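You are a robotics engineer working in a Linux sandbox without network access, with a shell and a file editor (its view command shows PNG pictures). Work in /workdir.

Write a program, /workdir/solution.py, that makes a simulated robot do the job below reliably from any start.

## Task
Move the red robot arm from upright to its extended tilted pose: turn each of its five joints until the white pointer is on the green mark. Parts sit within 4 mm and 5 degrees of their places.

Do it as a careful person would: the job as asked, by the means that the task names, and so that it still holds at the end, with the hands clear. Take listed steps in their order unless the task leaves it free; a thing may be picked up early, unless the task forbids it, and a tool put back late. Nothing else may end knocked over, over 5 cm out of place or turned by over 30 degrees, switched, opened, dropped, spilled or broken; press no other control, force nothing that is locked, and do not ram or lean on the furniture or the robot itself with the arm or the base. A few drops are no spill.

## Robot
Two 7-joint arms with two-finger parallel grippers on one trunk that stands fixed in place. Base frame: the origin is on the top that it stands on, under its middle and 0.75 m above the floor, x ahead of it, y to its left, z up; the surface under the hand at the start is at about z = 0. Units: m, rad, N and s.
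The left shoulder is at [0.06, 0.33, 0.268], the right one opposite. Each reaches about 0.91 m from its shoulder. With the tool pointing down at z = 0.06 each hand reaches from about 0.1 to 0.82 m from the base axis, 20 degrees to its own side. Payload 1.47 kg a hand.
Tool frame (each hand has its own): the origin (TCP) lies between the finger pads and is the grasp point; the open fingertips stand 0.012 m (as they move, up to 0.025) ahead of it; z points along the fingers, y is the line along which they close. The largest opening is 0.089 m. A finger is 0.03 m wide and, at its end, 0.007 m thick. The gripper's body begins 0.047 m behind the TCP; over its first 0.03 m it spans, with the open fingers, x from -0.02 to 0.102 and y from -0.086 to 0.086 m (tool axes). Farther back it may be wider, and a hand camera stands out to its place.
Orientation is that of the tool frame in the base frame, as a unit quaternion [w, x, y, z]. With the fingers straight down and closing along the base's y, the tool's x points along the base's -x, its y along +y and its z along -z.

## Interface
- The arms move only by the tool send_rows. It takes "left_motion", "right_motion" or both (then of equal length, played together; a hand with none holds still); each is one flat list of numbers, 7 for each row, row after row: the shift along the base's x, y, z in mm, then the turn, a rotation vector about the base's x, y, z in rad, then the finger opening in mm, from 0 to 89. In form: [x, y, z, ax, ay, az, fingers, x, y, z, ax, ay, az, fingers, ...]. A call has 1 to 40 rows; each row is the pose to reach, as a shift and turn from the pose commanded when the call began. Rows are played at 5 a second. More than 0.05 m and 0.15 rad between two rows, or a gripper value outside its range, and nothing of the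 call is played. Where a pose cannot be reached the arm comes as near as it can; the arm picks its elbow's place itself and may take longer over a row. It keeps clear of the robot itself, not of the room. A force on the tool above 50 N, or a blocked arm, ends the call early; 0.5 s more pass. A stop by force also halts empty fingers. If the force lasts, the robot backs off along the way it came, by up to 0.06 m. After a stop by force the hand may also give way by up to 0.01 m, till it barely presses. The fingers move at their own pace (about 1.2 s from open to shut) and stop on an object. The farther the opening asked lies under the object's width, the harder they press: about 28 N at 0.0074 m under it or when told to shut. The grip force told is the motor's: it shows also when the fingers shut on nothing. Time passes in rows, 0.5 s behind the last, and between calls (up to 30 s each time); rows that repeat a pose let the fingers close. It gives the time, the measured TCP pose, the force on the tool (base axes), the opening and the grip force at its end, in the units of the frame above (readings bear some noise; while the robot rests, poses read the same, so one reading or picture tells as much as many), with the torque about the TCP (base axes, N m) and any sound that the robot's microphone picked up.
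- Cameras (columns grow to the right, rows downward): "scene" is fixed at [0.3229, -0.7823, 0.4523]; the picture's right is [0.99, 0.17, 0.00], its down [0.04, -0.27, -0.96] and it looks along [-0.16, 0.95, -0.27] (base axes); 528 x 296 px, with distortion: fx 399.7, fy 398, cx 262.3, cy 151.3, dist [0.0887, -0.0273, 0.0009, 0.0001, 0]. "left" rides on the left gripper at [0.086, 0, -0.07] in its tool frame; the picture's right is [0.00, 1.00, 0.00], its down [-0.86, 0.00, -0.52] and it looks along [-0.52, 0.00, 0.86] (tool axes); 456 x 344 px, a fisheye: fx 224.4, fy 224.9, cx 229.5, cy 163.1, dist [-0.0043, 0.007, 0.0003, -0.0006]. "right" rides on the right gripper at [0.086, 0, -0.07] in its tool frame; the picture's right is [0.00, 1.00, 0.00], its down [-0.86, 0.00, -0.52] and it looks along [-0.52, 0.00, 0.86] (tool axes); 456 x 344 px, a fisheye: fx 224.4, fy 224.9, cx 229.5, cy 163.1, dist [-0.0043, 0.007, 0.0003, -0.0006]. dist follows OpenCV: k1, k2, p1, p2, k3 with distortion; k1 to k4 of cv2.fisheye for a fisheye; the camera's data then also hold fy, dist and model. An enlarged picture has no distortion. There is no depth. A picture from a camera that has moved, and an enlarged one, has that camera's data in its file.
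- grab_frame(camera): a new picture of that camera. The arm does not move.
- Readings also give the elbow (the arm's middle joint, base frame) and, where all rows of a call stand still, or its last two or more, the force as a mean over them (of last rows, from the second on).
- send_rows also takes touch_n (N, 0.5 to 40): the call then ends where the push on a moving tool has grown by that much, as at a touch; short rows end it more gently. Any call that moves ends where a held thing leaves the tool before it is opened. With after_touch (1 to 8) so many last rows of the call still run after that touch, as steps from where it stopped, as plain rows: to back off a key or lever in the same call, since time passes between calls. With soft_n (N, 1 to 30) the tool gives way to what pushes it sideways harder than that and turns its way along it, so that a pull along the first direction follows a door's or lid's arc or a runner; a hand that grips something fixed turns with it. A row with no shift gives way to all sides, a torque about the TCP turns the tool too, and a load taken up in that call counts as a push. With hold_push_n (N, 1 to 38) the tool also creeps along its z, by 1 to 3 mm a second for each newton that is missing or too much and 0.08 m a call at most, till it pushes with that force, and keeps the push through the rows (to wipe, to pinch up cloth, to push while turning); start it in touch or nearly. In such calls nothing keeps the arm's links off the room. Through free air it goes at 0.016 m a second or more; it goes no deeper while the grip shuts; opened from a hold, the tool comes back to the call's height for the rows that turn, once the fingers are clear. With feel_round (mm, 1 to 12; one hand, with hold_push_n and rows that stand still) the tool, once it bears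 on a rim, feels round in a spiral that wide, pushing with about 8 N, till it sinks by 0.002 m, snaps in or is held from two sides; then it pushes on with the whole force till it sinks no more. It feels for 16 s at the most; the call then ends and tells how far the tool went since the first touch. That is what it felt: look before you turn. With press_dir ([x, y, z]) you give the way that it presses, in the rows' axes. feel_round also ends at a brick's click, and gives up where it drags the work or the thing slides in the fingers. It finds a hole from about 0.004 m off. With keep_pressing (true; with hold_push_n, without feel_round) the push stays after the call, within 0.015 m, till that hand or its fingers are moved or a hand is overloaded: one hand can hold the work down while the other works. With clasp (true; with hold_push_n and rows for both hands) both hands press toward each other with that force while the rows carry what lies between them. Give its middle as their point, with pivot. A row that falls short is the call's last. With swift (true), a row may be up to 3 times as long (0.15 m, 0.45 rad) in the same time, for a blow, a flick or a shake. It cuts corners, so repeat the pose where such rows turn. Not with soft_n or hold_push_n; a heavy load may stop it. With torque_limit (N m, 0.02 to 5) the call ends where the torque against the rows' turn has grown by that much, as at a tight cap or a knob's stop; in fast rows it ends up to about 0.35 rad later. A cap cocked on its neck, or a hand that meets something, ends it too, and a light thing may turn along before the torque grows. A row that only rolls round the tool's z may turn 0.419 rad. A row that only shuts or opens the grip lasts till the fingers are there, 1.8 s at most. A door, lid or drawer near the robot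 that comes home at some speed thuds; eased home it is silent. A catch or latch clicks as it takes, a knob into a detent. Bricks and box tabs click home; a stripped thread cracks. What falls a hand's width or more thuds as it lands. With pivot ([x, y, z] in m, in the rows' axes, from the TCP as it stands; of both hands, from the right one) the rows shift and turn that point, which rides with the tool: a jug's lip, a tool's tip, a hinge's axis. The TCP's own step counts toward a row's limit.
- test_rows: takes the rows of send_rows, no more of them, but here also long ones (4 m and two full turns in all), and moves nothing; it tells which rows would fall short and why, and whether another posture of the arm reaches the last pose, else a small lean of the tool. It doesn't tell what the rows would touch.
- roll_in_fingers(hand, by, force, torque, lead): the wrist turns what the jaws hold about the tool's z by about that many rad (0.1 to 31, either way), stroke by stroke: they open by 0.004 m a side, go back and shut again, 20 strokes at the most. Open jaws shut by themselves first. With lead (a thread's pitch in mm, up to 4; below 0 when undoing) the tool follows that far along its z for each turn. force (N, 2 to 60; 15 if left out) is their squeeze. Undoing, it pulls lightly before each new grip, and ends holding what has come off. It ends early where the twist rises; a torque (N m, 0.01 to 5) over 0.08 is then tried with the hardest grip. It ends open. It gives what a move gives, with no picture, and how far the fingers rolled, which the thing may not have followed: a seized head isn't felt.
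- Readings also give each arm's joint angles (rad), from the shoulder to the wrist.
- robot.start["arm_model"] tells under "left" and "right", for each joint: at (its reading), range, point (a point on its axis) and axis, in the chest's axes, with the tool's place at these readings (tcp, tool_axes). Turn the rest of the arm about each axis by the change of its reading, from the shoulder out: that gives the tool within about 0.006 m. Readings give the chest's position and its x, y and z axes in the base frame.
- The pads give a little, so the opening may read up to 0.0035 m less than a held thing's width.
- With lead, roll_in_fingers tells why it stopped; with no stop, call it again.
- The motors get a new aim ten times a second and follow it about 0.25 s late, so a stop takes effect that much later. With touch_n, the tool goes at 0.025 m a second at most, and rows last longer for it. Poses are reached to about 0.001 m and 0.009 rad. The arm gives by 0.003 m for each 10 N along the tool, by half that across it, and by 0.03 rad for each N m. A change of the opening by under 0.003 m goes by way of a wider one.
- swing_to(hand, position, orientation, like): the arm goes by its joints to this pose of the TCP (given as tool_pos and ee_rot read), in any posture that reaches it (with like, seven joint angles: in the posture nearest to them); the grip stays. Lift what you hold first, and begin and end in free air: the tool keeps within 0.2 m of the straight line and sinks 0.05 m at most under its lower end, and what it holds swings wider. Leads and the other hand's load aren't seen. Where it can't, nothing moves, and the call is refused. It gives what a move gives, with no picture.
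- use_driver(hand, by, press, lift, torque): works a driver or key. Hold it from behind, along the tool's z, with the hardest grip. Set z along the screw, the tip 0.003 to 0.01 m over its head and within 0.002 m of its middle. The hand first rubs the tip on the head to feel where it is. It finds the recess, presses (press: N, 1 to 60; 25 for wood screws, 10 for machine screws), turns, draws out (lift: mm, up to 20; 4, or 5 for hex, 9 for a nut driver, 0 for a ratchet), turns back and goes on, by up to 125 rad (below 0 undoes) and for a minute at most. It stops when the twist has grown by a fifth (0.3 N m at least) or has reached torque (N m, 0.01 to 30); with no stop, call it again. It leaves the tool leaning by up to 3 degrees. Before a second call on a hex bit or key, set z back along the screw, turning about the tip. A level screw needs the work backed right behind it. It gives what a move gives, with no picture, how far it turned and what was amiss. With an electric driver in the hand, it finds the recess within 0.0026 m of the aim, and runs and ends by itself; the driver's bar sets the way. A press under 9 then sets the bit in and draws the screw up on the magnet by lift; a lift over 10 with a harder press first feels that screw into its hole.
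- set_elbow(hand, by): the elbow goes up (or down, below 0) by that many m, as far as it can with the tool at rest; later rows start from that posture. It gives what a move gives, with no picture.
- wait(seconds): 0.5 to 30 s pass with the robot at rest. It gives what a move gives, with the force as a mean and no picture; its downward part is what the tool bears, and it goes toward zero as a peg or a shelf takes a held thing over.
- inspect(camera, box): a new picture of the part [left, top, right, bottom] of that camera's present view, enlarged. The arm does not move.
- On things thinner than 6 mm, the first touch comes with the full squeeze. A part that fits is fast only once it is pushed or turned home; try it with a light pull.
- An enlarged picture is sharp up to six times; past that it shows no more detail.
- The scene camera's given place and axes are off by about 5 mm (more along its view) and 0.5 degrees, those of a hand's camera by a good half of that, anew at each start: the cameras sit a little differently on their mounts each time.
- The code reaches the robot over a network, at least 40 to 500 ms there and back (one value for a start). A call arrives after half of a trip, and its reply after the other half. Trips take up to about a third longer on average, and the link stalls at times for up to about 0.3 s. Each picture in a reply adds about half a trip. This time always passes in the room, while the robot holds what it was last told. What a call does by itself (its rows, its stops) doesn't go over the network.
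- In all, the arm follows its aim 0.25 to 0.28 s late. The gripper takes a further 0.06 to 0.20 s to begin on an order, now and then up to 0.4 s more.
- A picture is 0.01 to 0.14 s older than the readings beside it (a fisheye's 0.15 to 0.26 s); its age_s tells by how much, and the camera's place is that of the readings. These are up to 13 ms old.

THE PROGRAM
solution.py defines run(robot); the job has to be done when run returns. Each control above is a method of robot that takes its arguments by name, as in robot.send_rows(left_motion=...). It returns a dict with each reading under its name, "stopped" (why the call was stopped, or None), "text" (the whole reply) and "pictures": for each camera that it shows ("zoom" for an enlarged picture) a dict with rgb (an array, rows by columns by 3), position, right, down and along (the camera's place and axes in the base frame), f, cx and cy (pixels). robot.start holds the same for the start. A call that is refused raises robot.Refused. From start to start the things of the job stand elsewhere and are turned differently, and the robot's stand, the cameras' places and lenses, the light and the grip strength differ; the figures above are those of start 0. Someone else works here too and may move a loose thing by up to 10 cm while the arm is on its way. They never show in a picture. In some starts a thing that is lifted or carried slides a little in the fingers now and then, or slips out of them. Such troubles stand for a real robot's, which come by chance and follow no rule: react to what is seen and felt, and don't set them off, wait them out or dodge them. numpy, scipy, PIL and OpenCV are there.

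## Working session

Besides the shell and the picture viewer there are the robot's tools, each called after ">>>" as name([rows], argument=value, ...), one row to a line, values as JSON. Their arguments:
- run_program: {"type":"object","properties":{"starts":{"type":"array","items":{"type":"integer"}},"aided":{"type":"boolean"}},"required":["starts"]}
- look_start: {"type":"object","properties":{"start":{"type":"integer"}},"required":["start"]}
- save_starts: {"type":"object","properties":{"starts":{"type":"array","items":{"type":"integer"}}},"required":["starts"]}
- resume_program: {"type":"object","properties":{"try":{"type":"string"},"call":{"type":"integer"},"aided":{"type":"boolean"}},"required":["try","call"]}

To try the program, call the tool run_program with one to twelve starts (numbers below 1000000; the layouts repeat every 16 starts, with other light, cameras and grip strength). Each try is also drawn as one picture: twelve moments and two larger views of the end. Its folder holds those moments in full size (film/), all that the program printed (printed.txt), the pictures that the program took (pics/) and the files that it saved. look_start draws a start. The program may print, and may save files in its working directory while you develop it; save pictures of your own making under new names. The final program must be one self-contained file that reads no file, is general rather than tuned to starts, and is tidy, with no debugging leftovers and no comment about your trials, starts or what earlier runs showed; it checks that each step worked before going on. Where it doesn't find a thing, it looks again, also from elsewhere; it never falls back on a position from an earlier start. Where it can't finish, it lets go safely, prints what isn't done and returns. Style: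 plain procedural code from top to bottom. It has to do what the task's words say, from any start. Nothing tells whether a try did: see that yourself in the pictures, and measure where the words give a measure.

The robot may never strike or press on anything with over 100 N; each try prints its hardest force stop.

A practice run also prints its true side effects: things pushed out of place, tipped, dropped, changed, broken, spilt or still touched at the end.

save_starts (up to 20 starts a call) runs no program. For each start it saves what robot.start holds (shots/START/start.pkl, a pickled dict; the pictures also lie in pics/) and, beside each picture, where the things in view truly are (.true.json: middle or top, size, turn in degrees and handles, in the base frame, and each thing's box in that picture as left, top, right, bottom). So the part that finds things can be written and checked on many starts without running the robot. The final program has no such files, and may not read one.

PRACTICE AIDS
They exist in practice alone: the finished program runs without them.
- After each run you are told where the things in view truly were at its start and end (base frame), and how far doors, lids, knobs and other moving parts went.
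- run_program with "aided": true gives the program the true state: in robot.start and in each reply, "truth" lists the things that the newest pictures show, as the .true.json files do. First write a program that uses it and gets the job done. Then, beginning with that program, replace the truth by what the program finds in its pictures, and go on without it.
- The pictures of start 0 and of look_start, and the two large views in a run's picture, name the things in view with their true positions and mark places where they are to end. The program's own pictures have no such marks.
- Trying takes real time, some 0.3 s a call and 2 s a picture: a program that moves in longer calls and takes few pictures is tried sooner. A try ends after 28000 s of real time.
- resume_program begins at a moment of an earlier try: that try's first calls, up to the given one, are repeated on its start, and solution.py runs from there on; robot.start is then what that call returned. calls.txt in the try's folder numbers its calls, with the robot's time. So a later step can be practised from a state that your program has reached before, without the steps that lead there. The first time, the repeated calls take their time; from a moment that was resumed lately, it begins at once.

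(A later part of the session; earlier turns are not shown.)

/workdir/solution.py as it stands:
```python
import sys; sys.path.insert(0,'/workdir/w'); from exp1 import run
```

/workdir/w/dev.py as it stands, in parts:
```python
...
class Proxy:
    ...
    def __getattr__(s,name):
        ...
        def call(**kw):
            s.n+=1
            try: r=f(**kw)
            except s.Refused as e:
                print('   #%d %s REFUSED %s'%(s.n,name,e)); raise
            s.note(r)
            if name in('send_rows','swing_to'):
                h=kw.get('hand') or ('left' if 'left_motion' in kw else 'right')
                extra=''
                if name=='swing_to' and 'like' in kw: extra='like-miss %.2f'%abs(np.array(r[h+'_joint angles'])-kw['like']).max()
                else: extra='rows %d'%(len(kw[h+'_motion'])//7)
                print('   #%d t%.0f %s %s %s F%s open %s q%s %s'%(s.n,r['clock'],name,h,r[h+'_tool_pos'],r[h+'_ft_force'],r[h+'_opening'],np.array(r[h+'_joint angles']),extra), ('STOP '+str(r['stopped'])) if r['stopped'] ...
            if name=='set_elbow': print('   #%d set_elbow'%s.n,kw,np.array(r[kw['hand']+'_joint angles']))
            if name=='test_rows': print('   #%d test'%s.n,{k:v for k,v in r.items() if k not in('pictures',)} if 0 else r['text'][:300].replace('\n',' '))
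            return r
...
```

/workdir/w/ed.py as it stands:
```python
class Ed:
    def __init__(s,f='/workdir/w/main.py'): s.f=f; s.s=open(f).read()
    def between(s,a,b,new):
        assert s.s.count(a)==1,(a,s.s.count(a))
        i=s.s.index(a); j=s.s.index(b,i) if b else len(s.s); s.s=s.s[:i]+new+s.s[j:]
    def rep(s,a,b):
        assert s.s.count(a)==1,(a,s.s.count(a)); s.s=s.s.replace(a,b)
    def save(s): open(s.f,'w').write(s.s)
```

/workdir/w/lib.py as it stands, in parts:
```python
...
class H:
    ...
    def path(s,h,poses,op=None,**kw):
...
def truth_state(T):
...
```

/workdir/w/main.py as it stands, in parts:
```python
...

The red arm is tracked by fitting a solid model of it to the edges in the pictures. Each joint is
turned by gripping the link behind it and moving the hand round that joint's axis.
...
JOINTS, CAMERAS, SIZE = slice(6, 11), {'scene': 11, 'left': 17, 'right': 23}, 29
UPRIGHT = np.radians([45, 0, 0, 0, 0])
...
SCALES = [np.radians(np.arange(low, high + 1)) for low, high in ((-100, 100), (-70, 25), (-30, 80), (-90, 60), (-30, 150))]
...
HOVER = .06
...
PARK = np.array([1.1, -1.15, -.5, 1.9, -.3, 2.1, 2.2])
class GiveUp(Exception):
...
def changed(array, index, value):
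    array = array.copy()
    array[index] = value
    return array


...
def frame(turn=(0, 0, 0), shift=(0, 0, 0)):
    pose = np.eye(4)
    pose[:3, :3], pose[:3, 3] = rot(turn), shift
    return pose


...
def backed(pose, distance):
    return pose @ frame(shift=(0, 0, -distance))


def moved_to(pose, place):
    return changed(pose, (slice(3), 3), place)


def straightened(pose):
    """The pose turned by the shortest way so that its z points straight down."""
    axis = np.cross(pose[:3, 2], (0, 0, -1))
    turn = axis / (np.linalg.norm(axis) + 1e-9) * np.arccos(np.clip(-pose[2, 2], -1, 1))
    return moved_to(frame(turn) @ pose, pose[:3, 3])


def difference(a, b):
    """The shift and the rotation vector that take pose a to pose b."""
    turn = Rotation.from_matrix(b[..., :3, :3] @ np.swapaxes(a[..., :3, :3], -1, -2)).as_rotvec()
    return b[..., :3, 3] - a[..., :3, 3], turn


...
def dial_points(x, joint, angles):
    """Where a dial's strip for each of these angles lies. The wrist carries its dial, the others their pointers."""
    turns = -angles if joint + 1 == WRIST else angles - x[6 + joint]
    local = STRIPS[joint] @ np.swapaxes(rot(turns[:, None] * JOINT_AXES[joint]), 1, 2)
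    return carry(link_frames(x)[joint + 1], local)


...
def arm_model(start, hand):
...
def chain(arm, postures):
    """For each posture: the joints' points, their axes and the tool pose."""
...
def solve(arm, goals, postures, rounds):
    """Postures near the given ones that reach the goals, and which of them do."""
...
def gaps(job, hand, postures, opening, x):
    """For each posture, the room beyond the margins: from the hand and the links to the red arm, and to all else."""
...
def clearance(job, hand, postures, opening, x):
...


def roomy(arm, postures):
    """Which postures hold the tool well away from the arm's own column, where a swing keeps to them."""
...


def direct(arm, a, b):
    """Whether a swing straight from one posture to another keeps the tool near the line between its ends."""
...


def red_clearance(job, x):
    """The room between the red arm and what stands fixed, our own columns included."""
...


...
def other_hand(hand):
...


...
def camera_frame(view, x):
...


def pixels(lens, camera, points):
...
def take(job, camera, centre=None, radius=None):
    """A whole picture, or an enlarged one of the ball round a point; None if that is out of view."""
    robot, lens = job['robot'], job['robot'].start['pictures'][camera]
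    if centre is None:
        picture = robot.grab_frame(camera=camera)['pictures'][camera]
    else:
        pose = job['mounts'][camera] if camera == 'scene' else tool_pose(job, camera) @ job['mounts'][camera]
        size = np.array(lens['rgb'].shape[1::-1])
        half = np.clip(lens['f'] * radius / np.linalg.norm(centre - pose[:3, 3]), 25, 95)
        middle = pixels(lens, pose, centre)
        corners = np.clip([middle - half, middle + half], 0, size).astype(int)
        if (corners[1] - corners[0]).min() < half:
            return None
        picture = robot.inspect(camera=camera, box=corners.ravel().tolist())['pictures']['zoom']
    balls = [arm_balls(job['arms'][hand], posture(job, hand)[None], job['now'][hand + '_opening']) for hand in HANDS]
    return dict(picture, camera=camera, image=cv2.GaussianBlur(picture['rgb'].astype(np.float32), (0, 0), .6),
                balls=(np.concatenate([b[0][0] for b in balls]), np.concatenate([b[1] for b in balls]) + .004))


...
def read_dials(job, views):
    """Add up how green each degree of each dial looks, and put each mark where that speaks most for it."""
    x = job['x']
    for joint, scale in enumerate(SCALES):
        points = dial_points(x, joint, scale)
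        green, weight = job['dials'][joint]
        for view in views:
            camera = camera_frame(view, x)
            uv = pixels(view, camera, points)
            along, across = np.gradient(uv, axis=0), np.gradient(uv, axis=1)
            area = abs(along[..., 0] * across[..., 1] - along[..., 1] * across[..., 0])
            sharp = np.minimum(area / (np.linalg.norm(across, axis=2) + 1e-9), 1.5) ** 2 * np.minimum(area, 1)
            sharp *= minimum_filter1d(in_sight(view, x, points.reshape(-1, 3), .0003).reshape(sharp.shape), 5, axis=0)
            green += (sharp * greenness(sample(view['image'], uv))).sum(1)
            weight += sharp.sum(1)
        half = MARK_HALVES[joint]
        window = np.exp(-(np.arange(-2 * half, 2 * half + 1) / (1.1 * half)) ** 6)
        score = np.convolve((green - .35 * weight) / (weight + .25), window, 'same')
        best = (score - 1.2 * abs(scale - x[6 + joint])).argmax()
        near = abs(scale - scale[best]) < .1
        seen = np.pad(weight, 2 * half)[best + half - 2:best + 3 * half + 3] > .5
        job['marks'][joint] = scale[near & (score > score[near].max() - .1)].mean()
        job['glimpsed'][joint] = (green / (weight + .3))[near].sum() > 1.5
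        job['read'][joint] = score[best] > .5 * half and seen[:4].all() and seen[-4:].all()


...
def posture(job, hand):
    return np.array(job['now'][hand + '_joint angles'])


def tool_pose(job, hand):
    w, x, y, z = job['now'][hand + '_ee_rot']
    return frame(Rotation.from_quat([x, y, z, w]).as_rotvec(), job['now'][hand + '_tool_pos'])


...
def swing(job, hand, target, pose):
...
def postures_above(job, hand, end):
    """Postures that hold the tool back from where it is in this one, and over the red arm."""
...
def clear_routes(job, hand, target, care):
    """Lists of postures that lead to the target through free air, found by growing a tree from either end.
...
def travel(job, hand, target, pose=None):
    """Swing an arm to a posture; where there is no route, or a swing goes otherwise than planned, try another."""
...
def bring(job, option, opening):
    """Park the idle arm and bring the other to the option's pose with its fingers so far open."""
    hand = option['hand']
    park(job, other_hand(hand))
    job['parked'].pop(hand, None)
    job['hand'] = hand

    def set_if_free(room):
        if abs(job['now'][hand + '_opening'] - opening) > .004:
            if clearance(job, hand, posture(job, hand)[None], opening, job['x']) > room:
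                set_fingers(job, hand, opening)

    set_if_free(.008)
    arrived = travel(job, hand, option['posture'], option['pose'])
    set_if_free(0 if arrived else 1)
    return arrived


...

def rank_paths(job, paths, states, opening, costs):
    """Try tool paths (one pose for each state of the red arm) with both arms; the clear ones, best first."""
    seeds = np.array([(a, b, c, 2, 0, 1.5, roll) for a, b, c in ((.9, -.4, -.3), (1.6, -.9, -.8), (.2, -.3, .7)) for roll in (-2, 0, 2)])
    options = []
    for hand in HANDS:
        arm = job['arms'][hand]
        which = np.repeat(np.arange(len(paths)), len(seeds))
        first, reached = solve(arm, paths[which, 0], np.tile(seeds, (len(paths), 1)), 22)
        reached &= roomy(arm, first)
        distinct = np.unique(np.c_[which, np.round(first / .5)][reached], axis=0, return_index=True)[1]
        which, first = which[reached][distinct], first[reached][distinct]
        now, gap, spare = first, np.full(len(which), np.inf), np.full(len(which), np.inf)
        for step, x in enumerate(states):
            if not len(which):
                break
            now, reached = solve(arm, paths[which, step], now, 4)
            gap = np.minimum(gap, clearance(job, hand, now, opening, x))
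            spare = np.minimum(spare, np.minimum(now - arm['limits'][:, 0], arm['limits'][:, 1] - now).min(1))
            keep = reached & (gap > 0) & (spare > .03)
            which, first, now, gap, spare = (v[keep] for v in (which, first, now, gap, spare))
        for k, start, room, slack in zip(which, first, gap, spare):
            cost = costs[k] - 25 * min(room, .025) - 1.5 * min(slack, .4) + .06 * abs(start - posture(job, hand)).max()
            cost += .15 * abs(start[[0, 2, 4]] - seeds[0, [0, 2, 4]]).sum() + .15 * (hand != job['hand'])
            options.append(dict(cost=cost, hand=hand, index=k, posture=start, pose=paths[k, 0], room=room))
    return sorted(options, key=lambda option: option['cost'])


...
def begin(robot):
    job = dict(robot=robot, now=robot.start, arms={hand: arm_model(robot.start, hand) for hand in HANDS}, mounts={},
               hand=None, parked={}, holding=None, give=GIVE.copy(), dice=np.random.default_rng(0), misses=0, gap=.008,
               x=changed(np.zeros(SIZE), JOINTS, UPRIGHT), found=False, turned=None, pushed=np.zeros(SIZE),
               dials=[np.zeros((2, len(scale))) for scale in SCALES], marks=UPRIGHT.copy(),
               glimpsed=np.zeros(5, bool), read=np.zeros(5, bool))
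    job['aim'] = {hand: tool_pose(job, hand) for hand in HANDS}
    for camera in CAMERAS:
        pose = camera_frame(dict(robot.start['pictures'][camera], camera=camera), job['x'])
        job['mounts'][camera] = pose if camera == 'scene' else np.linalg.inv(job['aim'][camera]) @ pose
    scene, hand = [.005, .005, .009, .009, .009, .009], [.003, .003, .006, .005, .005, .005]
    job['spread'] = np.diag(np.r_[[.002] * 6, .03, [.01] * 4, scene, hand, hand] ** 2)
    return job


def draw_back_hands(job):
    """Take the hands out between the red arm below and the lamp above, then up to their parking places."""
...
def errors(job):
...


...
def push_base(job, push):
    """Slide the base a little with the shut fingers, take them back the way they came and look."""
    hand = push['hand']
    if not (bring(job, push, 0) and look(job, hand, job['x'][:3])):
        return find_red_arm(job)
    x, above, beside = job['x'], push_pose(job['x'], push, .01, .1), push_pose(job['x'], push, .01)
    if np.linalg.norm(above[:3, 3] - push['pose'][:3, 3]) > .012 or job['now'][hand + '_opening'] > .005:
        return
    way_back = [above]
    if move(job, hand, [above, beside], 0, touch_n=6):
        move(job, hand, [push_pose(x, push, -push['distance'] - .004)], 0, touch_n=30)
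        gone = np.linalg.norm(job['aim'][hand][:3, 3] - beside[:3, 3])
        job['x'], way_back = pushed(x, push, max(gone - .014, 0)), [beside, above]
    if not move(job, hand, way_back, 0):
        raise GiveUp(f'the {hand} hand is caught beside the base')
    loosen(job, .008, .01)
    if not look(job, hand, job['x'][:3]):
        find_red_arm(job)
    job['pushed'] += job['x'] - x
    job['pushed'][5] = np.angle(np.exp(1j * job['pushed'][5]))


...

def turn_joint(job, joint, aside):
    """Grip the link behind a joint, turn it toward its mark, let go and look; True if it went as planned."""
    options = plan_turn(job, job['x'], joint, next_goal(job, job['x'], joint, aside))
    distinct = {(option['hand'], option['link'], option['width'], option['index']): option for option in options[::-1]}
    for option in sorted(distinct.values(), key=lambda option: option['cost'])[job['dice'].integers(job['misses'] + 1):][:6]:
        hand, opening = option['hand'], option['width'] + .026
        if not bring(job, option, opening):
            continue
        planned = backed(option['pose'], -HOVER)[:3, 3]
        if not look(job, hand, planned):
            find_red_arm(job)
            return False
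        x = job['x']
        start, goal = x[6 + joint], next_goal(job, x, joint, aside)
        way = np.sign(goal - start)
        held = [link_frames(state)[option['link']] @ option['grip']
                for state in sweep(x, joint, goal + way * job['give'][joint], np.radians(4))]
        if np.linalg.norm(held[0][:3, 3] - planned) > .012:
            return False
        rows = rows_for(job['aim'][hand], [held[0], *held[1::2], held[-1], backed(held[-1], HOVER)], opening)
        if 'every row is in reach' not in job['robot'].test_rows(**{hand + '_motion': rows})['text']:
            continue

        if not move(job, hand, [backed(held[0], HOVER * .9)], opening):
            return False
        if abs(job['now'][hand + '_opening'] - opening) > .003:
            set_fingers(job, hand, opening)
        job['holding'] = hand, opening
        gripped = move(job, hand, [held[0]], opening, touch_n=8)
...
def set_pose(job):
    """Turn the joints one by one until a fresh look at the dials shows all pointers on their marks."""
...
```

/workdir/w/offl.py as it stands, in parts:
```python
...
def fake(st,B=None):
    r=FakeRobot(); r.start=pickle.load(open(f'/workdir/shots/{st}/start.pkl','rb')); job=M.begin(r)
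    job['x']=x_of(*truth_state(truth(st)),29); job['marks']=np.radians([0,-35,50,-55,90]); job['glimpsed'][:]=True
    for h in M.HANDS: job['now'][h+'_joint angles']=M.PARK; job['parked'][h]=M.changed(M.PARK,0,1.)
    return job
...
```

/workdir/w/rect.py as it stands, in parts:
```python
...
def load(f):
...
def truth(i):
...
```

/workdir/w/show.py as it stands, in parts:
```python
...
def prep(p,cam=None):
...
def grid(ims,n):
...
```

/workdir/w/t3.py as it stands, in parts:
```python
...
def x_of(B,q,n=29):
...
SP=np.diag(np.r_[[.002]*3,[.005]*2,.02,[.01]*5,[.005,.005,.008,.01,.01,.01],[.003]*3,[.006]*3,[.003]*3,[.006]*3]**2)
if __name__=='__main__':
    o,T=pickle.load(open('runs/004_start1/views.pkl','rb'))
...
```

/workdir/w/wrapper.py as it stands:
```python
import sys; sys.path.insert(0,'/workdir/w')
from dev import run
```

```bash
cd /workdir; cat > w/kin.py <<'E'
"kinematic stand-in: runs the job's logic with exact sight"
import sys,time,pickle; sys.path.insert(0,'/workdir/w')
import numpy as np
from rect import truth,truth_state
import main as M
from t3 import x_of
from scipy.spatial.transform import Rotation as R
np.set_printoptions(precision=1,suppress=True,linewidth=200)
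V=False
class Fake:
    class Refused(Exception): pass
    def __init__(s,st):
        s.start=pickle.load(open(f'/workdir/shots/{st}/start.pkl','rb')); s.arms={h:M.arm_model(s.start,h) for h in M.HANDS}
        s.now={k:v for k,v in s.start.items() if k!='pictures'}; s.now['stopped']=None; s.cmd={}; s.worst=np.full(3,1.); s.rows=0; s.job=None; s.elb=0; s.short=0
        for h in M.HANDS: s.put(h,np.array(s.start[h+'_joint angles'])); s.start.update({k:s.now[k] for k in (h+'_tool_pos',h+'_ee_rot')})
    def put(s,h,q):
        P,_,T=M.chain(s.arms[h],q[None]); x,y,z,w=R.from_matrix(T[0,:3,:3]).as_quat(); s.cmd[h]=T[0]
        s.now.update({h+'_joint angles':q,h+'_tool_pos':T[0,:3,3],h+'_ee_rot':[w,x,y,z],h+'_elbow':P[0,3]})
    def play(s,kw):
        h='left' if 'left_motion' in kw else 'right'; rows=np.reshape(kw[h+'_motion'],(-1,7)); q=s.now[h+'_joint angles'][None]; Q=[]; ok=True
        assert len(rows)<=40,len(rows)
        for r in rows:
            P=M.moved_to(M.frame(r[3:6])@s.cmd[h],s.cmd[h][:3,3]+r[:3]/1000); q,reached=M.solve(dict(s.arms[h],limits=s.arms[h]['limits']+[-.08,.08]),P[None],q,4); Q.append(q[0]); ok&=reached[0]
        return h,np.array(Q),rows[-1,6]/1000,ok
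    def note(s,h,Q):
        if s.job and not s.job['holding'] and s.now[h+'_opening']>.01: s.worst=np.minimum(s.worst,M.gaps(s.job,h,Q,s.now[h+'_opening'],s.job['x']).min(0))
    def send_rows(s,touch_n=None,**kw):
        h,Q,op,ok=s.play(kw); s.note(h,Q); s.put(h,Q[-1]); s.rows+=len(Q); s.short+=not ok
        s.now[h+'_opening']=s.job['holding'][1]-.026 if op==0 and s.job['holding'] else op
        return dict(s.now)
    def test_rows(s,**kw): return dict(text='every row is in reach' if s.play(kw)[3] else 'short')
    def wait(s,seconds): return dict(s.now)
    def set_elbow(s,hand,by):
        arm=s.arms[hand]; q=s.now[hand+'_joint angles']; P,A,T=M.chain(arm,q[None]); goal=P[0,3,2]+by; Q=[q]; last=None; s.elb+=1
        for _ in range(100):
            P,A,_T=M.chain(arm,q[None]); J=np.c_[np.cross(A[0],_T[0,:3,3]-P[0]),A[0]].T; n=np.linalg.svd(J)[2][-1]
            dz=np.cross(A[0,:3],P[0,3]-P[0,:3])[:,2]@n[:3]; n=n*np.sign(dz*by)
            if last is not None and n@last<0 or (goal-P[0,3,2])*by<=0: break
            q2,ok=M.solve(arm,T,(q+.03*n)[None],3); last=n
            if not ok[0]: break
            q=q2[0]; Q.append(q)
        s.note(hand,np.array(Q)); s.put(hand,q); return dict(s.now)
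def look(job,hand=None,focus=None):
    job['marks']=np.radians([0.,-35,50,-55,90]); job['glimpsed'][:]=job['read'][:]=True; job['spread']=np.eye(M.SIZE)*1e-6; return True
def wrap(name,after):
    f=getattr(M,name)
    def g(*a,**k):
        r=f(*a,**k); after(r,*a,**k); return r
    setattr(M,name,g)
M.look=M.find_red_arm=look
def ab(r,job,o,op):
    q=M.posture(job,o['hand']); print(o['hand'][0]+('%.1f'%abs(q-o['posture']).max() if r else 'X'),end=' ')
    if V: print(q,o['posture'])
wrap('bring',ab); wrap('turn_joint',lambda r,job,j,a: print('T%d%s'%(j,'' if r else '!!'),end=' | ',flush=True))
def sim(st,jit=0):
    r=Fake(st); job=M.begin(r); t=time.time(); print(st,end=': ')
    M.draw_back_hands(job); r.job=job
    job['x']=x_of(*truth_state(truth(st)),29); d=np.random.default_rng(jit); job['dice']=d
    if jit: job['x'][:2]+=d.normal(0,.004*min(jit,5),2); job['x'][5]+=d.normal(0,.03*min(jit,5))
    if V: print(job['parked'])
    try:
        look(job); M.set_pose(job)
        for h in M.HANDS: M.park(job,h)
    except M.GiveUp as e: print('GAVE UP',e,end=' ')
    print('err %.1f'%abs(np.degrees(M.errors(job))).max(),'worst',r.worst*1000,'rows',r.rows,'elb',r.elb,'short',r.short,'%.0fs'%(time.time()-t),*[M.posture(job,h)[[0,2]] for h in M.HANDS],flush=True)
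if __name__=='__main__':
    V='v' in sys.argv
    for a in sys.argv[1:]:
        if a!='v': sim(*map(int,a.split('.')))
E
cd w; cp main.py main_v4.py; cat > e8.py <<'E'
from ed import Ed
e=Ed()
e.between("def direct(arm, a, b):","def red_clearance(job, x):","")
e.rep('''def tool_balls(opening):''','''def glide(arm, start, poses):
    """The postures that an arm passes as its tool is led through the poses; it stops where one is out of reach."""
    way = [start]
    for pose in poses:
        posture, reached = solve(arm, pose[None], way[-1][None], 4)
        if not reached[0]:
            break
        way.append(posture[0])
    return np.array(way[1:]).reshape(-1, 7)


def tool_balls(opening):''')
e.between("def rows_for(start, poses, opening):","def postures_above(",'''def in_steps(start, poses):
    """Poses a row apart on straight lines from the start through the given ones."""
    steps = []
    for last, pose in zip([start, *poses], poses):
        shift, turn = difference(last, pose)
        count = int(max(np.linalg.norm(shift) / .025, np.linalg.norm(turn) / .1)) + 1
        steps += [moved_to(frame(turn * t) @ last, last[:3, 3] + shift * t) for t in np.arange(1, count + 1) / count]
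    return np.array(steps)


def rows_for(start, steps, opening):
    shifts, turns = difference(start, steps)
    return np.c_[shifts * 1000, turns, np.full(len(steps), opening * 1000)].ravel().tolist()


def move(job, hand, poses, opening, **guard):
    """Go through the poses in straight lines; False if the move was stopped or fell short."""
    steps = in_steps(job['aim'][hand], poses)
    for part in np.array_split(steps, len(steps) // 28 + 1):
        job['now'] = job['robot'].send_rows(**{hand + '_motion': rows_for(job['aim'][hand], part, opening)}, **guard)
        shift, turn = difference(part[-1], tool_pose(job, hand))
        if job['now']['stopped'] or np.linalg.norm(shift) > .012 or np.linalg.norm(turn) > .1:
            job['aim'][hand] = tool_pose(job, hand)
            return False
        job['aim'][hand] = part[-1]
    return True


def set_fingers(job, hand, opening):
    move(job, hand, [job['aim'][hand]], opening)


def set_elbow(job, hand, like):
    """Bring the elbow to the height that it has in another posture for the same tool pose, if there is room."""
    arm, now = job['arms'][hand], posture(job, hand)
    between, reached = solve(arm, job['aim'][hand][None], np.linspace(now, like, 9), 6)
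    heights = chain(arm, between)[0][:, 3, 2]
    room = clearance(job, hand, between, job['now'][hand + '_opening'], job['x'])
    last = -1 if heights.argmax() in (0, 8) else heights.argmax()
    if abs(heights[last] - heights[0]) > .006 and reached.all() and room.min() > min(room[0], 0) - .002:
        job['now'] = job['robot'].set_elbow(hand=hand, by=float(heights[last] - heights[0]))


''')
e.rep(" and direct(arm, a, b)","")
e.rep(" and roomy(arm, way[-1:]) and direct(arm, branch[-1], way[-1])"," and roomy(arm, way[-1:])")
e.between("def travel(job, hand, target, pose=None):","def bring(job, option, opening):",'''def travel(job, hand, target):
    """Lead the tool along a route to the target. The elbow goes its own way on it, so that is checked too."""
    arm = job['arms'][hand]
    for care in (1, .8, .6, .6, .3, 0):
        start, opening = posture(job, hand), job['now'][hand + '_opening']
        for route in itertools.islice(clear_routes(job, hand, target, care), 5):
            way = np.concatenate([np.linspace(a, b, int(abs(b - a).max() / .07) + 2)[1:] for a, b in zip([start, *route], route)])
            poses = chain(arm, way)[2]
            passed = glide(arm, start, poses)
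            if len(passed) < len(way):
                continue
            planned, room = (gaps(job, hand, postures, opening, job['x']) for postures in (way, passed))
            if (room > np.minimum(planned, care * np.array([.04, .02, .005])) - .004).all():
                if move(job, hand, poses, max(opening, 0)):
                    set_elbow(job, hand, target)
                    return True
                break
    return False


def park(job, hand):
    """Take an arm out of the way; if no route is clear, first feel a way up and toward its own shoulder."""
    for _ in range(3):
        if hand in job['parked']:
            return
        if travel(job, hand, PARK):
            job['parked'][hand] = posture(job, hand)
        else:
            place = job['aim'][hand][:3, 3]
            higher = (min(place[0], max(place[0] - .04, .26)), place[1], min(place[2] + .07, .45))
            move(job, hand, [moved_to(straightened(job['aim'][hand]), higher)], job['now'][hand + '_opening'], touch_n=6)
    if hand not in job['parked']:
        raise GiveUp(f'the {hand} arm found no clear way back')


''')
e.rep("travel(job, hand, option['posture'], option['pose'])","travel(job, hand, option['posture'])")
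e.rep('''        if not (move(job, hand, poses, .089) and swing(job, hand, PARK, chain(job['arms'][hand], PARK[None])[2][0])):
            raise GiveUp(f'the {hand} hand could not be drawn back')
        job['parked'][hand] = posture(job, hand)
''','''        if not move(job, hand, poses, .089):
            raise GiveUp(f'the {hand} hand could not be drawn back')
        if not move(job, hand, chain(job['arms'][hand], np.linspace(posture(job, hand), PARK, 12))[2], .089):
            raise GiveUp(f'the {hand} hand could not be parked')
        set_elbow(job, hand, PARK)
        job['parked'][hand] = posture(job, hand)
''')
e.rep('''        rows = rows_for(job['aim'][hand], [held[0], *held[1::2], held[-1], backed(held[-1], HOVER)], opening)
''','''        steps = in_steps(job['aim'][hand], [held[0], *held[1::2], held[-1], backed(held[-1], HOVER)])
        rows = rows_for(job['aim'][hand], steps, opening)
''')
e.rep("x=changed(np.zeros(SIZE), JOINTS, UPRIGHT)","x=changed(np.r_[.3, np.zeros(SIZE - 1)], JOINTS, UPRIGHT)")
e.save()
E
python e8.py; cd ..; python w/kin.py 0 4 v
```

```text
0: {'right': array([ 1.1, -1.2, -0.5,  1.9, -0.3,  2.1,  2.2]), 'left': array([-0.7, -0.7,  0. ,  1.9,  0.3,  2.1,  1. ])}
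l0.1 [ 0.6 -0.3 -0.   2.1  0.5  1.4  1.4] [ 0.8 -0.3 -0.1  2.1  0.4  1.4  1.4]
l0.4 [ 0.7 -0.2  0.4  1.8  0.   1.5  1.9] [ 1.1 -0.2  0.   1.8 -0.   1.5  2. ]
l0.5 [ 0.8  0.   0.3  1.8 -0.1  1.1  0.4] [ 1.3  0.  -0.2  1.8 -0.1  1.1  0.4]
T4 | l0.6 [ 1.1  0.5  0.4  1.3 -0.9  1.8  0.7] [ 1.6  0.5 -0.2  1.4 -0.7  1.6  0.6]
T4 | l0.4 [ 0.6 -0.2  0.4  1.9  0.1  1.4  0.3] [ 1.  -0.2  0.   1.9  0.   1.4  0.3]
T0 | r0.0 [-0.3 -1.1  1.   2.3  0.1  1.9  1.8] [-0.3 -1.1  1.   2.3  0.1  1.9  1.8]
T3 | l0.0 [ 1.3 -0.3 -0.1  2.1 -0.   1.4  1.3] [ 1.3 -0.3 -0.1  2.1 -0.   1.4  1.3]
T1 | l0.3 [ 1.2  0.7  0.2  0.9 -0.2  2.  -0.2] [ 1.3  0.7 -0.1  0.9 -0.1  2.  -0.3]
T2 | l0.3 [ 0.8  0.1 -0.   1.7  0.5  1.6  0.2] [ 1.   0.1 -0.3  1.7  0.5  1.6  0.2]
err 0.0 worst [ 11.6 100.    8.3] rows 603 elb 8 short 0 24s [ 1.1 -0.5] [ 1.1 -0.5]
4: {'left': array([ 1.1, -1.2, -0.5,  1.9, -0.3,  2.1,  2.2]), 'right': array([-1.1, -0.7,  0.2,  1.9,  0.4,  2.2,  0.8])}
l0.4 [ 1.1  0.7 -0.4  0.9  0.4  2.3  0.2] [ 0.9  0.6 -0.   0.9  0.2  2.3  0.3]
l0.4 [ 1.5 -0.1 -0.4  1.8  0.   1.7  0.5] [ 1.  -0.1  0.   1.8  0.1  1.7  0.4]
l0.7 [ 1.7 -0.4 -0.4  2.1 -0.2  1.4 -0.8] [ 0.9 -0.3  0.2  2.1  0.   1.4 -1. ]
T0 | r0.0 [ 1.3  0.4  0.1  1.7 -0.1  1.5 -0.2] [ 1.3  0.4  0.1  1.7 -0.1  1.5 -0.2]
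l0.4 [ 1.7 -0.4 -0.1  2.2 -0.1  1.4  1.9] [ 1.3 -0.4  0.2  2.2  0.1  1.4  1.8]
T4 | r0.3 [ 1.7  0.3 -0.2  1.5  0.1  2.1  1.4] [1.4 0.3 0.2 1.5 0.  2.1 1.5]
T4 | r0.2 [ 1.1 -0.3 -0.   2.2  0.5  1.8 -2.3] [ 0.9 -0.3  0.1  2.2  0.6  1.8 -2.4]
T3 | r0.1 [ 1.  -0.5  0.2  2.2  0.   1.4 -2.2] [ 0.9 -0.5  0.3  2.2  0.1  1.4 -2.3]
T2 | r0.9 [ 1.2 -0.1  0.1  1.8 -0.2  1.6 -0.5] [ 2.1 -0.1 -0.8  1.8 -0.2  1.6 -0.5]
T1 | r0.3 [ 0.7 -1.   0.   2.6  0.5  1.4  2. ] [ 1.  -1.  -0.1  2.6  0.3  1.3  2.2]
err 0.0 worst [11.6 36.9 -8.8] rows 888 elb 7 short 0 33s [ 1.1 -0.5] [ 1.1 -0.5]
```

```bash
cd /workdir/w; cat > e9.py <<'E'
from ed import Ed
e=Ed()
e.rep('''def park(job, hand):''','''def settle(job, hand):
    """From at or near the parking place, take up the parking posture."""
    pose = chain(job['arms'][hand], PARK[None])[2][0]
    if abs(posture(job, hand) - PARK).max() > .3:
        x, y, z, w = Rotation.from_matrix(pose[:3, :3]).as_quat().tolist()
        job['now'] = job['robot'].swing_to(hand=hand, position=pose[:3, 3].tolist(), orientation=[w, x, y, z], like=PARK.tolist())
        job['aim'][hand] = tool_pose(job, hand)
        if job['now']['stopped']:
            raise GiveUp(f'the {hand} arm was stopped as it parked')
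        set_elbow(job, hand, PARK)
    job['parked'][hand] = posture(job, hand)


def park(job, hand):''')
e.rep('''        if travel(job, hand, PARK):
            job['parked'][hand] = posture(job, hand)
''','''        if travel(job, hand, PARK):
            settle(job, hand)
''')
e.rep('''        if not move(job, hand, chain(job['arms'][hand], np.linspace(posture(job, hand), PARK, 12))[2], .089):
            raise GiveUp(f'the {hand} hand could not be parked')
        set_elbow(job, hand, PARK)
        job['parked'][hand] = posture(job, hand)
''','''        settle(job, hand)
''')
e.rep("options.append(dict(cost=cost, hand=hand, index=k, posture=start, pose=paths[k, 0], room=room))",
      "options.append(dict(cost=cost, hand=hand, index=k, posture=start, path=paths[k], states=states, room=room))")
e.rep('''    """Park the idle arm and bring the other to the option's pose with its fingers so far open."""''',
'''    """Park the idle arm and bring the other to the start of the option's path; True if it can follow that from there."""''')
e.rep('''    set_if_free(0 if arrived else 1)
    return arrived
''','''    if not arrived:
        return False
    set_if_free(0)
    passed = glide(job['arms'][hand], posture(job, hand), option['path'])
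    return len(passed) == len(option['path']) and all(
        clearance(job, hand, now[None], opening, x) > -.003 for now, x in zip(passed, option['states']))
''')
e.rep("push['pose'][:3, 3]","push['path'][0, :3, 3]")
e.rep("backed(option['pose'], -HOVER)","backed(option['path'][0], -HOVER)")
e.rep("move(job, hand, poses, max(opening, 0))","move(job, hand, poses, job['fingers'][hand])")
e.rep("job['now'][hand + '_opening'], touch_n=6)","job['fingers'][hand], touch_n=6)")
e.rep("    steps = in_steps(job['aim'][hand], poses)\n","    steps, job['fingers'][hand] = in_steps(job['aim'][hand], poses), opening\n")
e.rep("hand=None, parked={},","hand=None, parked={}, fingers={},")
e.save()
e=Ed('/workdir/w/kin.py')
e.rep("    def wait(s,seconds)","    def swing_to(s,hand,position,orientation,like): s.put(hand,np.array(like)); print('sw',end=' '); return dict(s.now)\n    def wait(s,seconds)")
e.save()
E
python e9.py; cd ..; (python w/kin.py 0 1 2 3 4 5 6 7 > /tmp/a.txt 2>&1 &  python w/kin.py 8 9 10 11 12 13 14 15 > /tmp/b.txt 2>&1; wait); cat /tmp/a.txt /tmp/b.txt | sed 's/ \+/ /g; s/sw sw//; s/\[ 1.1 -0.5\]//g'
```

```text
0:  l0.0 l0.0 l0.1 T4 | l0.3 T4 | l0.1 T0 | r0.0 T3 | l0.0 T1 | l0.3 T2 | l0.2 err 0.0 worst [ 11.6 100. 8.4] rows 481 elb 6 short 0 21s  
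1:  l0.0 l0.3 r0.7 T4 | r0.0 T4 | r0.2 T0 | r0.0 T3 | r0.1 T1 | r0.5 T2 | l0.0 err 0.0 worst [ 10. 100. 8.7] rows 565 elb 6 short 0 20s  
2:  l0.0 l0.4 l0.4 T4 | l0.5 T4 | l0.3 T0 | l0.4 T3 | l0.1 T1 | l0.6 T2 | l0.5 err 0.0 worst [18.5 92. 8.7] rows 375 elb 3 short 0 21s  
3:  lX lX l0.8 l0.9 rX lX l2.7 T4 | l2.0 T4 | l2.6 T0 | l2.4 T3 | lX lX lX GAVE UP the left arm found no clear way back err 50.4 worst [ 6.4 6.8 -0.1] rows 511 elb 4 short 1 191s [ 3. -2.5] 
4:  r0.0 r0.1 r0.5 T0 | r0.2 l0.4 T4 | r0.3 T4 | r0.2 T3 | r0.1 T2 | rX r0.7 T1 | r0.1 err 0.0 worst [11.6 32.8 4.3] rows 645 elb 5 short 0 21s  
5:  l0.0 l0.3 r0.4 T4 | l0.2 T4 | l0.4 T0 | l0.3 T3 | l0.7 T1 | l0.0 T2 | l0.1 err 0.0 worst [ 14.1 100. 4.7] rows 512 elb 4 short 0 22s  
6:  r1.1 l0.0 r0.7 T4 | r0.5 T4 | r0.5 T0 | r0.6 T3 | r0.8 T1 | r0.0 T2 | r0.2 err 0.0 worst [10. 86.2 8.9] rows 516 elb 5 short 0 19s  
7:  l0.0 l0.4 l0.0 T4 | l0.2 T4 | l0.1 T0 | l0.1 T3 | l0.1 T1 | l0.3 T2 | l0.2 err 0.0 worst [ 18.5 100. 10.1] rows 380 elb 3 short 0 21s  
8:  l0.0 l0.1 l0.6 T4 | l0.2 T4 | l0.1 T0 | l0.1 T3 | l0.1 T1 | l0.5 T2 | l0.0 err 0.0 worst [14.1 59.1 10.7] rows 373 elb 3 short 0 21s  
9:  l0.0 l0.1 l0.3 T4 | l0.1 T4 | l0.2 T0 | l0.2 T3 | l0.1 T1 | l0.0 T2 | l0.0 err 0.0 worst [18.5 57.5 11.7] rows 371 elb 4 short 0 18s  
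10:  r0.0 r0.1 r0.0 T4 | l1.0 T4 | l0.5 T0 | l0.8 T3 | l0.6 T1 | l0.1 T2 | l0.7 err 0.0 worst [ 14.1 100. 4.9] rows 451 elb 4 short 0 17s  
11:  l0.5 l0.7 l0.2 T4 | l0.0 T4 | l0.0 T0 | l0.0 T3 | l0.0 T1 | l0.0 T2 | l0.8 err 0.0 worst [ 22. 100. 8.9] rows 496 elb 6 short 0 21s  
12:  l0.0 l0.2 l0.5 T0 | l0.6 l0.3 T4 | r0.0 T4 | r0.3 T3 | l0.5 T1 | l0.8 T2 | l0.2 err 0.0 worst [12.2 72.8 8.5] rows 649 elb 6 short 0 27s  
13:  l0.5 l0.1 r0.3 T4 | l0.2 T4 | l0.3 T0 | l0.2 T3 | l0.6 T1 | l0.1 T2 | l0.3 err 0.0 worst [ 14.1 100. 9.3] rows 521 elb 3 short 0 28s  
14:  l0.2 l0.0 r0.0 T4 | r0.0 T4 | r0.0 T0 | r0.4 T3 | r0.1 T1 | r0.2 T2 | r0.4 err 0.0 worst [ 14.1 100. 8.1] rows 463 elb 6 short 0 20s  
15:  r0.0 r0.0 l0.3 T4 | l0.1 T4 | l0.1 T0 | l0.4 T3 | l0.1 T1 | l0.3 T2 | r0.0 err 0.0 worst [14.1 68.1 6.5] rows 436 elb 7 short 0 15s  
```

```bash
cd /workdir; timeout 100 python -u w/kin.py 3 v | head -12; python - <<'E'
import sys; sys.path.insert(0,'/workdir/w')
from offl import fake
import numpy as np
print(np.round(fake(3)['x'][:11],2))
E
```

```text
3: sw sw {'left': array([ 1.1, -1.1, -0.5,  1.9, -0.3,  2.1,  2.2]), 'right': array([ 1.1, -1.1, -0.5,  1.9, -0.3,  2.1,  2.2])}
lX [ 1.1 -1.1 -0.5  1.9 -0.3  2.1  2.2] [ 1.1 -1.1  0.4  2.5 -0.1  1.6 -1.9]
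lX [ 1.1 -1.1 -0.5  1.9 -0.3  2.1  2.2] [ 1.1 -1.1  0.5  2.4 -0.1  1.7 -1.8]
l0.8 [ 1.9 -0.7 -0.1  2.3 -0.5  1.8 -1.1] [ 1.  -0.8  0.5  2.4 -0.1  1.6 -1.5]
l0.9 [ 2.1 -1.3 -0.1  2.6 -0.6  1.9 -1.7] [ 1.2 -1.4  0.2  2.7 -0.1  1.6 -2.4]
rX [ 1.1 -1.1 -0.5  1.9 -0.3  2.1  2.2] [ 1.   0.   0.2  1.9  0.2  0.7 -0.4]
lX [ 1.1 -1.2 -0.5  1.9 -0.3  2.1  2.2] [ 0.1  0.4 -0.6  2.1  0.4  2.4 -1.5]
l2.7 [ 2.5 -0.3 -2.9  2.1  0.4  2.3  1.9] [-0.2  0.3 -0.2  2.1  0.4  2.3  1.8]
T4 | l2.0 [ 2.6  0.3 -2.6  2.1  0.1  2.1  1.5] [ 0.8 -0.3 -0.6  2.1  0.   2.1  1.8]
T4 | l2.6 [ 2.7  1.3 -2.6  2.3  0.6  2.   1.5] [ 0.9 -0.9  0.   2.4  0.   1.6  2.4]
T0 | l2.4 [ 3.   1.  -2.5  2.5  0.1  1.2  1. ] [ 1.  -0.7 -0.1  2.4 -0.6  1.5  1.7]
T3 | lX [ 2.9  0.3 -2.8  2.2  0.4  1.6  0.7] [ 1.  -0.6 -0.   2.3 -0.   1.5  0.2]
[ 0.21  0.09  0.02  0.    0.    0.73  0.79 -0.   -0.01 -0.   -0.  ]
```

```bash
cd /workdir/w; cat > e10.py <<'E'
from ed import Ed
e=Ed()
e.between("def settle(job, hand):","def rank_paths(",'''def settle(job, hand, roll=PARK[6]):
    """From at or near the parking place, swing to the parking posture with the hand rolled so."""
    like = changed(PARK, 6, roll)
    if abs(posture(job, hand) - like).max() > .3:
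        pose = chain(job['arms'][hand], like[None])[2][0]
        x, y, z, w = Rotation.from_matrix(pose[:3, :3]).as_quat().tolist()
        job['now'] = job['robot'].swing_to(hand=hand, position=pose[:3, 3].tolist(), orientation=[w, x, y, z],
                                           like=like.tolist())
        job['aim'][hand] = tool_pose(job, hand) if job['now']['stopped'] else pose
        if job['now']['stopped']:
            raise GiveUp(f'the {hand} arm was stopped at its parking place')
        set_elbow(job, hand, like)
    job['parked'][hand] = posture(job, hand)


def park(job, hand):
    """Take an arm out of the way; if no route is clear, first feel a way up and toward its own shoulder."""
    for _ in range(4):
        if hand in job['parked'] or travel(job, hand, changed(PARK, 6, posture(job, hand)[6])):
            return settle(job, hand)
        place = job['aim'][hand][:3, 3]
        higher = (min(place[0], max(place[0] - .04, .26)), place[1], min(place[2] + .07, .45))
        move(job, hand, [moved_to(straightened(job['aim'][hand]), higher)], job['fingers'][hand], touch_n=6)
    raise GiveUp(f'the {hand} arm found no clear way back')


def bring(job, option, opening):
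    """Park the idle arm and bring the other to the start of the option's path; True if it can follow that from there."""
    hand = job['hand'] = option['hand']
    park(job, other_hand(hand))

    def set_if_free(room):
        if job['fingers'][hand] != opening and clearance(job, hand, posture(job, hand)[None], opening, job['x']) > room:
            set_fingers(job, hand, opening)

    if hand in job['parked']:
        settle(job, hand, option['posture'][6])
        set_fingers(job, hand, opening)
    set_if_free(.008)
    if not travel(job, hand, option['posture']):
        return False
    set_if_free(0)
    passed = glide(job['arms'][hand], posture(job, hand), option['path'])
    return len(passed) == len(option['path']) and all(
        clearance(job, hand, now[None], opening, x) > -.003 for now, x in zip(passed, option['states']))


# ---------------------------------------------------------------- planning

''')
e.rep('''            if len(passed) < len(way):
                continue
''','''            if len(passed) < len(way) or abs(passed[-1] - target).max() > 1.4:
                continue
''')
e.rep('''                if move(job, hand, poses, job['fingers'][hand]):''','''                job['parked'].pop(hand, None)
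                if move(job, hand, poses, job['fingers'][hand]):''')
e.rep("        set_fingers(job, hand, opening)\n    set_if_free(.008)","    set_if_free(.008)")
e.save()
e=Ed('/workdir/w/kin.py')
e.rep("print('sw',end=' '); ","")
e.rep(",*[M.posture(job,h)[[0,2]] for h in M.HANDS]","")
e.save()
E
python e10.py; cd ..; (python w/kin.py 3 0 1 2 4 5 6 7 3.1 3.2 > /tmp/a.txt 2>&1 &  python w/kin.py 8 9 10 11 12 13 14 15 12.1 4.1 > /tmp/b.txt 2>&1; wait); cat /tmp/a.txt /tmp/b.txt | sed 's/ \+/ /g'
```

```text
3: l0.0 l0.0 r0.6 T4 | l0.2 T4 | l0.3 T0 | l0.3 T3 | l0.3 T1 | l0.0 T2 | l0.0 err 0.0 worst [ 15.5 100. 8.7] rows 493 elb 6 short 0 24s
0: l0.2 l0.2 l0.1 T4 | l0.2 T4 | l0.0 T0 | r0.0 T3 | l0.2 T1 | l0.1 T2 | l0.0 err 0.0 worst [ 11.6 100. 9.3] rows 464 elb 4 short 0 19s
1: l0.0 l0.3 r0.1 T4 | r0.8 T4 | r0.9 T0 | r0.0 T3 | r0.1 T1 | r0.6 T2 | l0.0 err 0.0 worst [ 11.6 100. 8.1] rows 535 elb 7 short 0 21s
2: l0.0 l0.4 l0.4 T4 | l0.5 T4 | l0.3 T0 | l0.3 T3 | l0.1 T1 | l0.6 T2 | l0.5 err 0.0 worst [19.9 91.9 8.9] rows 399 elb 3 short 0 21s
4: r0.1 r0.0 r0.5 T0 | r0.3 l0.2 T4 | r0.2 T4 | r0.2 T3 | r0.1 T2 | rX r0.7 T1 | r0.0 err 0.0 worst [11.6 32.7 3. ] rows 629 elb 4 short 0 21s
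5: l0.0 l0.3 r0.3 T4 | l0.2 T4 | l0.0 T0 | l0.1 T3 | l0.3 T1 | l0.4 T2 | l0.3 err 0.0 worst [ 15.5 100. 6.4] rows 515 elb 4 short 0 25s
6: r0.1 r0.0 r0.1 T4 | r0.3 T4 | r0.2 T0 | r0.3 T3 | r0.7 T1 | r0.0 T2 | r0.2 err 0.0 worst [ 11.6 100. 8.2] rows 425 elb 2 short 0 23s
7: l0.0 l0.4 l0.0 T4 | l0.2 T4 | l0.1 T0 | l0.1 T3 | l0.1 T1 | l0.3 T2 | l0.2 err 0.0 worst [ 19.9 100. 10.1] rows 380 elb 3 short 0 19s
3: l0.0 l0.0 r0.6 T4 | l0.0 T4 | l0.2 T0 | l0.1 T3 | l0.0 T1 | l0.0 T2 | l0.0 err 0.0 worst [ 15.5 100. 8.5] rows 424 elb 8 short 0 21s
3: l0.0 l0.0 r0.6 T4 | l0.1 T4 | l0.0 T0 | l0.0 T3 | l0.0 T1 | l0.1 T2 | l0.0 err 0.0 worst [ 8.5 100. 8.7] rows 458 elb 6 short 0 20s
8: l0.0 l0.1 l0.6 T4 | l0.2 T4 | l0.1 T0 | l0.1 T3 | l0.1 T1 | l0.5 T2 | l0.0 err 0.0 worst [15.5 59.1 10.7] rows 375 elb 3 short 0 24s
9: l0.0 l0.1 l0.3 T4 | l0.1 T4 | l0.2 T0 | l0.2 T3 | l0.1 T1 | l0.0 T2 | l0.0 err 0.0 worst [19.9 57.5 11.6] rows 370 elb 4 short 0 20s
10: r0.1 r0.0 r0.0 T4 | l0.5 T4 | l0.0 T0 | l0.6 T3 | l0.1 T1 | l0.3 T2 | l0.2 err 0.0 worst [15.5 94.5 8.1] rows 406 elb 3 short 0 20s
11: l0.2 l0.0 l0.2 T4 | l0.1 T4 | l0.0 T0 | l0.0 T3 | l0.0 T1 | l0.0 T2 | l0.8 err 0.0 worst [ 22.6 100. 8.6] rows 428 elb 6 short 0 20s
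12: l0.2 l0.3 l0.4 T0 | l0.5 l0.2 T4 | r0.0 T4 | r0.2 T3 | l0.4 T1 | l0.7 T2 | l0.2 err 0.0 worst [12.2 78.8 8.5] rows 632 elb 3 short 0 23s
13: l0.8 l0.0 r0.3 T4 | l0.2 T4 | l0.0 T0 | l0.1 T3 | l0.3 T1 | l0.2 T2 | l0.1 err 0.0 worst [ 15.5 100. 9.4] rows 513 elb 4 short 0 28s
14: l0.0 l0.1 r0.1 T4 | r0.0 T4 | r0.0 T0 | r0.4 T3 | r0.1 T1 | r0.2 T2 | r0.4 err 0.0 worst [ 15.5 100. 8.1] rows 452 elb 4 short 0 23s
15: r0.1 r0.0 l0.5 T4 | l0.1 T4 | l0.1 T0 | l0.2 T3 | l0.3 T1 | l0.2 T2 | r0.0 err 0.0 worst [15.5 61.8 9.2] rows 432 elb 4 short 0 17s
12: l0.2 l0.4 l0.5 T0 | l1.1 l0.4 T4 | l0.2 T4 | l0.2 T3 | l0.6 T1 | l1.0 T2 | l0.1 err 0.0 worst [12.2 45.9 8.2] rows 436 elb 0 short 0 27s
4: r0.2 r0.2 r0.3 T0 | r0.0 l0.2 T4 | r0.2 T4 | r0.2 T3 | r0.1 T2 | rX l0.0 T1 | l0.6 err 0.0 worst [ 11.6 100. 1.4] rows 677 elb 6 short 0 28s
```

```bash
cd /workdir; cp w/wrapper.py solution.py; cat w/t12.py; cat w/show.py | head -50; grep -h "^LOOK" runs/014_start34/log.txt | sed 's/.*marks/marks/' | cut -c1-52 | uniq | head -12
```

```text
from show import *
import glob,sys
np.set_printoptions(precision=1,suppress=True,linewidth=250)
TR=[0,-35,50,-55,90]
for f in [g for a in sys.argv[1:] for g in sorted(glob.glob('runs/'+a+'/log.pkl'))]:
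    job=dict(dials=[np.zeros((2,len(s))) for s in M.SCALES],marks=M.UPRIGHT.copy(),glimpsed=np.zeros(5,bool),read=np.zeros(5,bool)); hist=[]; worst=np.zeros(5)
    for e in pickle.load(open(f,'rb')):
        if e['ok'] and e['reaches'][0]<.01:
            job['x']=e['x']; M.read_dials(job,[prep(v) for v in e['views']]); m='%.0f%s'%(np.degrees(job['marks'][3]),'?gR'[job['glimpsed'][3]*1+job['read'][3]])
            worst=np.maximum(worst,abs(np.degrees(job['marks'])-TR)*job['read'])
            if not hist or hist[-1]!=m: hist.append(m)
    print(f[5:16],np.degrees(job['marks'])-TR,'worst',worst,'width',np.array([(g/(w+1e-9))[abs(np.degrees(s)-t)<14].sum() for (g,w),s,t in zip(job['dials'],M.SCALES,TR)]),' '.join(hist))
from rect import *
import main as M
from t3 import x_of
def prep(p,cam=None):
    v=dict(p,camera=cam) if cam else dict(p)
    if 'png' in v: v['rgb']=cv2.imdecode(v['png'],1)
    v['image']=cv2.GaussianBlur(v['rgb'].astype(np.float32),(0,0),.6)
    v.setdefault('balls',(np.array([[9.,9,9]]),np.array([.01]))); return v
def draw(view,x,s=2,parts=None,reach=.0015,crop=None,dots=True):
    im=cv2.resize(view['rgb'][...,::-1],None,fx=s,fy=s,interpolation=cv2.INTER_CUBIC); im=(255*(im/255.)**.75).astype(np.uint8)
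    e=M.match_edges(view,x,reach) if dots else None
    if e:
        uv=M.pixels(view,M.camera_frame(view,x),M.placed(M.link_frames(x),e['links'],e['spots'])); ok=e['found']&(abs(M.misses(e,x))<np.maximum(2*e['noise'],.0012/e['size']))
        for (u,v),k in zip(uv,ok): cv2.circle(im,(int((u+.5)*s*8),int((v+.5)*s*8)),9,(255,255,0) if k else (0,255,255),-1,cv2.LINE_AA,3)
    return im
def grid(ims,n):
    h=max(i.shape[0] for i in ims); w=max(i.shape[1] for i in ims)
    ims=[cv2.copyMakeBorder(i,0,h-i.shape[0],0,w-i.shape[1],0) for i in ims]
    while len(ims)%n: ims.append(ims[0]*0)
    return np.vstack([np.hstack(ims[i:i+n]) for i in range(0,len(ims),n)])
marks [45.  0.  0.  0.  0.] [0 0 0 0 0] sd [0.8 0.7 
marks [  0.  -35.   49.   15.   90.5] [2 2 2 0 1] sd
marks [  0. -35.  49.  57.  91.] [2 2 2 0 2] sd [0.3
marks [  0. -35.  50. -69.  91.] [2 2 2 0 2] sd [0.2
marks [  0.  -35.   50.  -69.   90.5] [2 2 2 0 2] sd
marks [  0. -35.  50. -69.  91.] [2 2 2 0 2] sd [0.2
marks [  0. -35.  50. -69.  91.] [2 2 2 0 2] sd [0.4
marks [  0. -35.  50. -69.  91.] [2 2 2 0 2] sd [0.5
marks [  0. -35.  50. -69.  91.] [2 2 2 0 2] sd [0.3
marks [  0. -35.  50. -69.  91.] [2 2 2 0 2] sd [0.4
marks [  0.  -35.   50.  -70.5  91. ] [2 2 2 0 2] sd
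marks [  0. -35.  50. -70.  91.] [2 2 2 0 2] sd [0.3
```

```bash
cd /workdir; cat > w/t17.py <<'E'
from show import *
import sys
np.set_printoptions(precision=1,suppress=True,linewidth=250)
run,j,t=sys.argv[1],int(sys.argv[2]),float(sys.argv[3]); ims=[]
sel=abs(np.degrees(M.SCALES[j])-t)<16
for n,e in enumerate(pickle.load(open(f'runs/{run}/log.pkl','rb'))):
    if e['ok'] and e['reaches'][0]<.01:
        for v in e['views']:
            job=dict(x=e['x'],dials=[np.zeros((2,len(s))) for s in M.SCALES],marks=M.UPRIGHT.copy(),glimpsed=np.zeros(5,bool),read=np.zeros(5,bool))
            v=prep(v); M.read_dials(job,[v]); g,w=job['dials'][j]
            if w[sel].sum()>8 and len(ims)<12:
                print(n,v['camera'][0],'%3.0f'%w[sel].mean(),''.join(str(int(9.9*a/b)) if b>.05 else '.' for a,b in zip(g[sel],w[sel])))
                uv=M.pixels(v,M.camera_frame(v,e['x']),M.dial_points(e['x'],j,np.radians([t-6,t,t+6.]))).reshape(-1,2); c=uv.mean(0); r=max(12,np.ptp(uv,axis=0).max()*1.6); s=100/r
                im=cv2.warpAffine(v['rgb'][...,::-1],np.array([[s,0,100-s*c[0]],[0,s,100-s*c[1]]]),(200,200),flags=cv2.INTER_CUBIC)
                for p in uv: cv2.circle(im,tuple(((p-c)*s+100).astype(int)),1,(255,0,255),-1)
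                ims.append(im)
cv2.imwrite('/tmp/m.png',grid(ims,6))
E
python w/t17.py 014_start31 0 0
```

```text
4 l   5 0000059999999999980000000000000
4 s   1 ......8999999999998100000000000
5 r   7 0000099999999999990000000000000
5 r   4 0000299999999999992000000000000
5 s   1 ......3999999999999300000000000
6 r   7 0000059999999999990000000000000
6 r   3 0000299999999999998000000000000
6 s   1 ......1999999999999300000000000
7 l   1 .................51000000000000
7 s   1 ......0999999999999400000000000
8 s   1 ......0899999999999900000000000
9 s   1 .......699999999999800000000000
```

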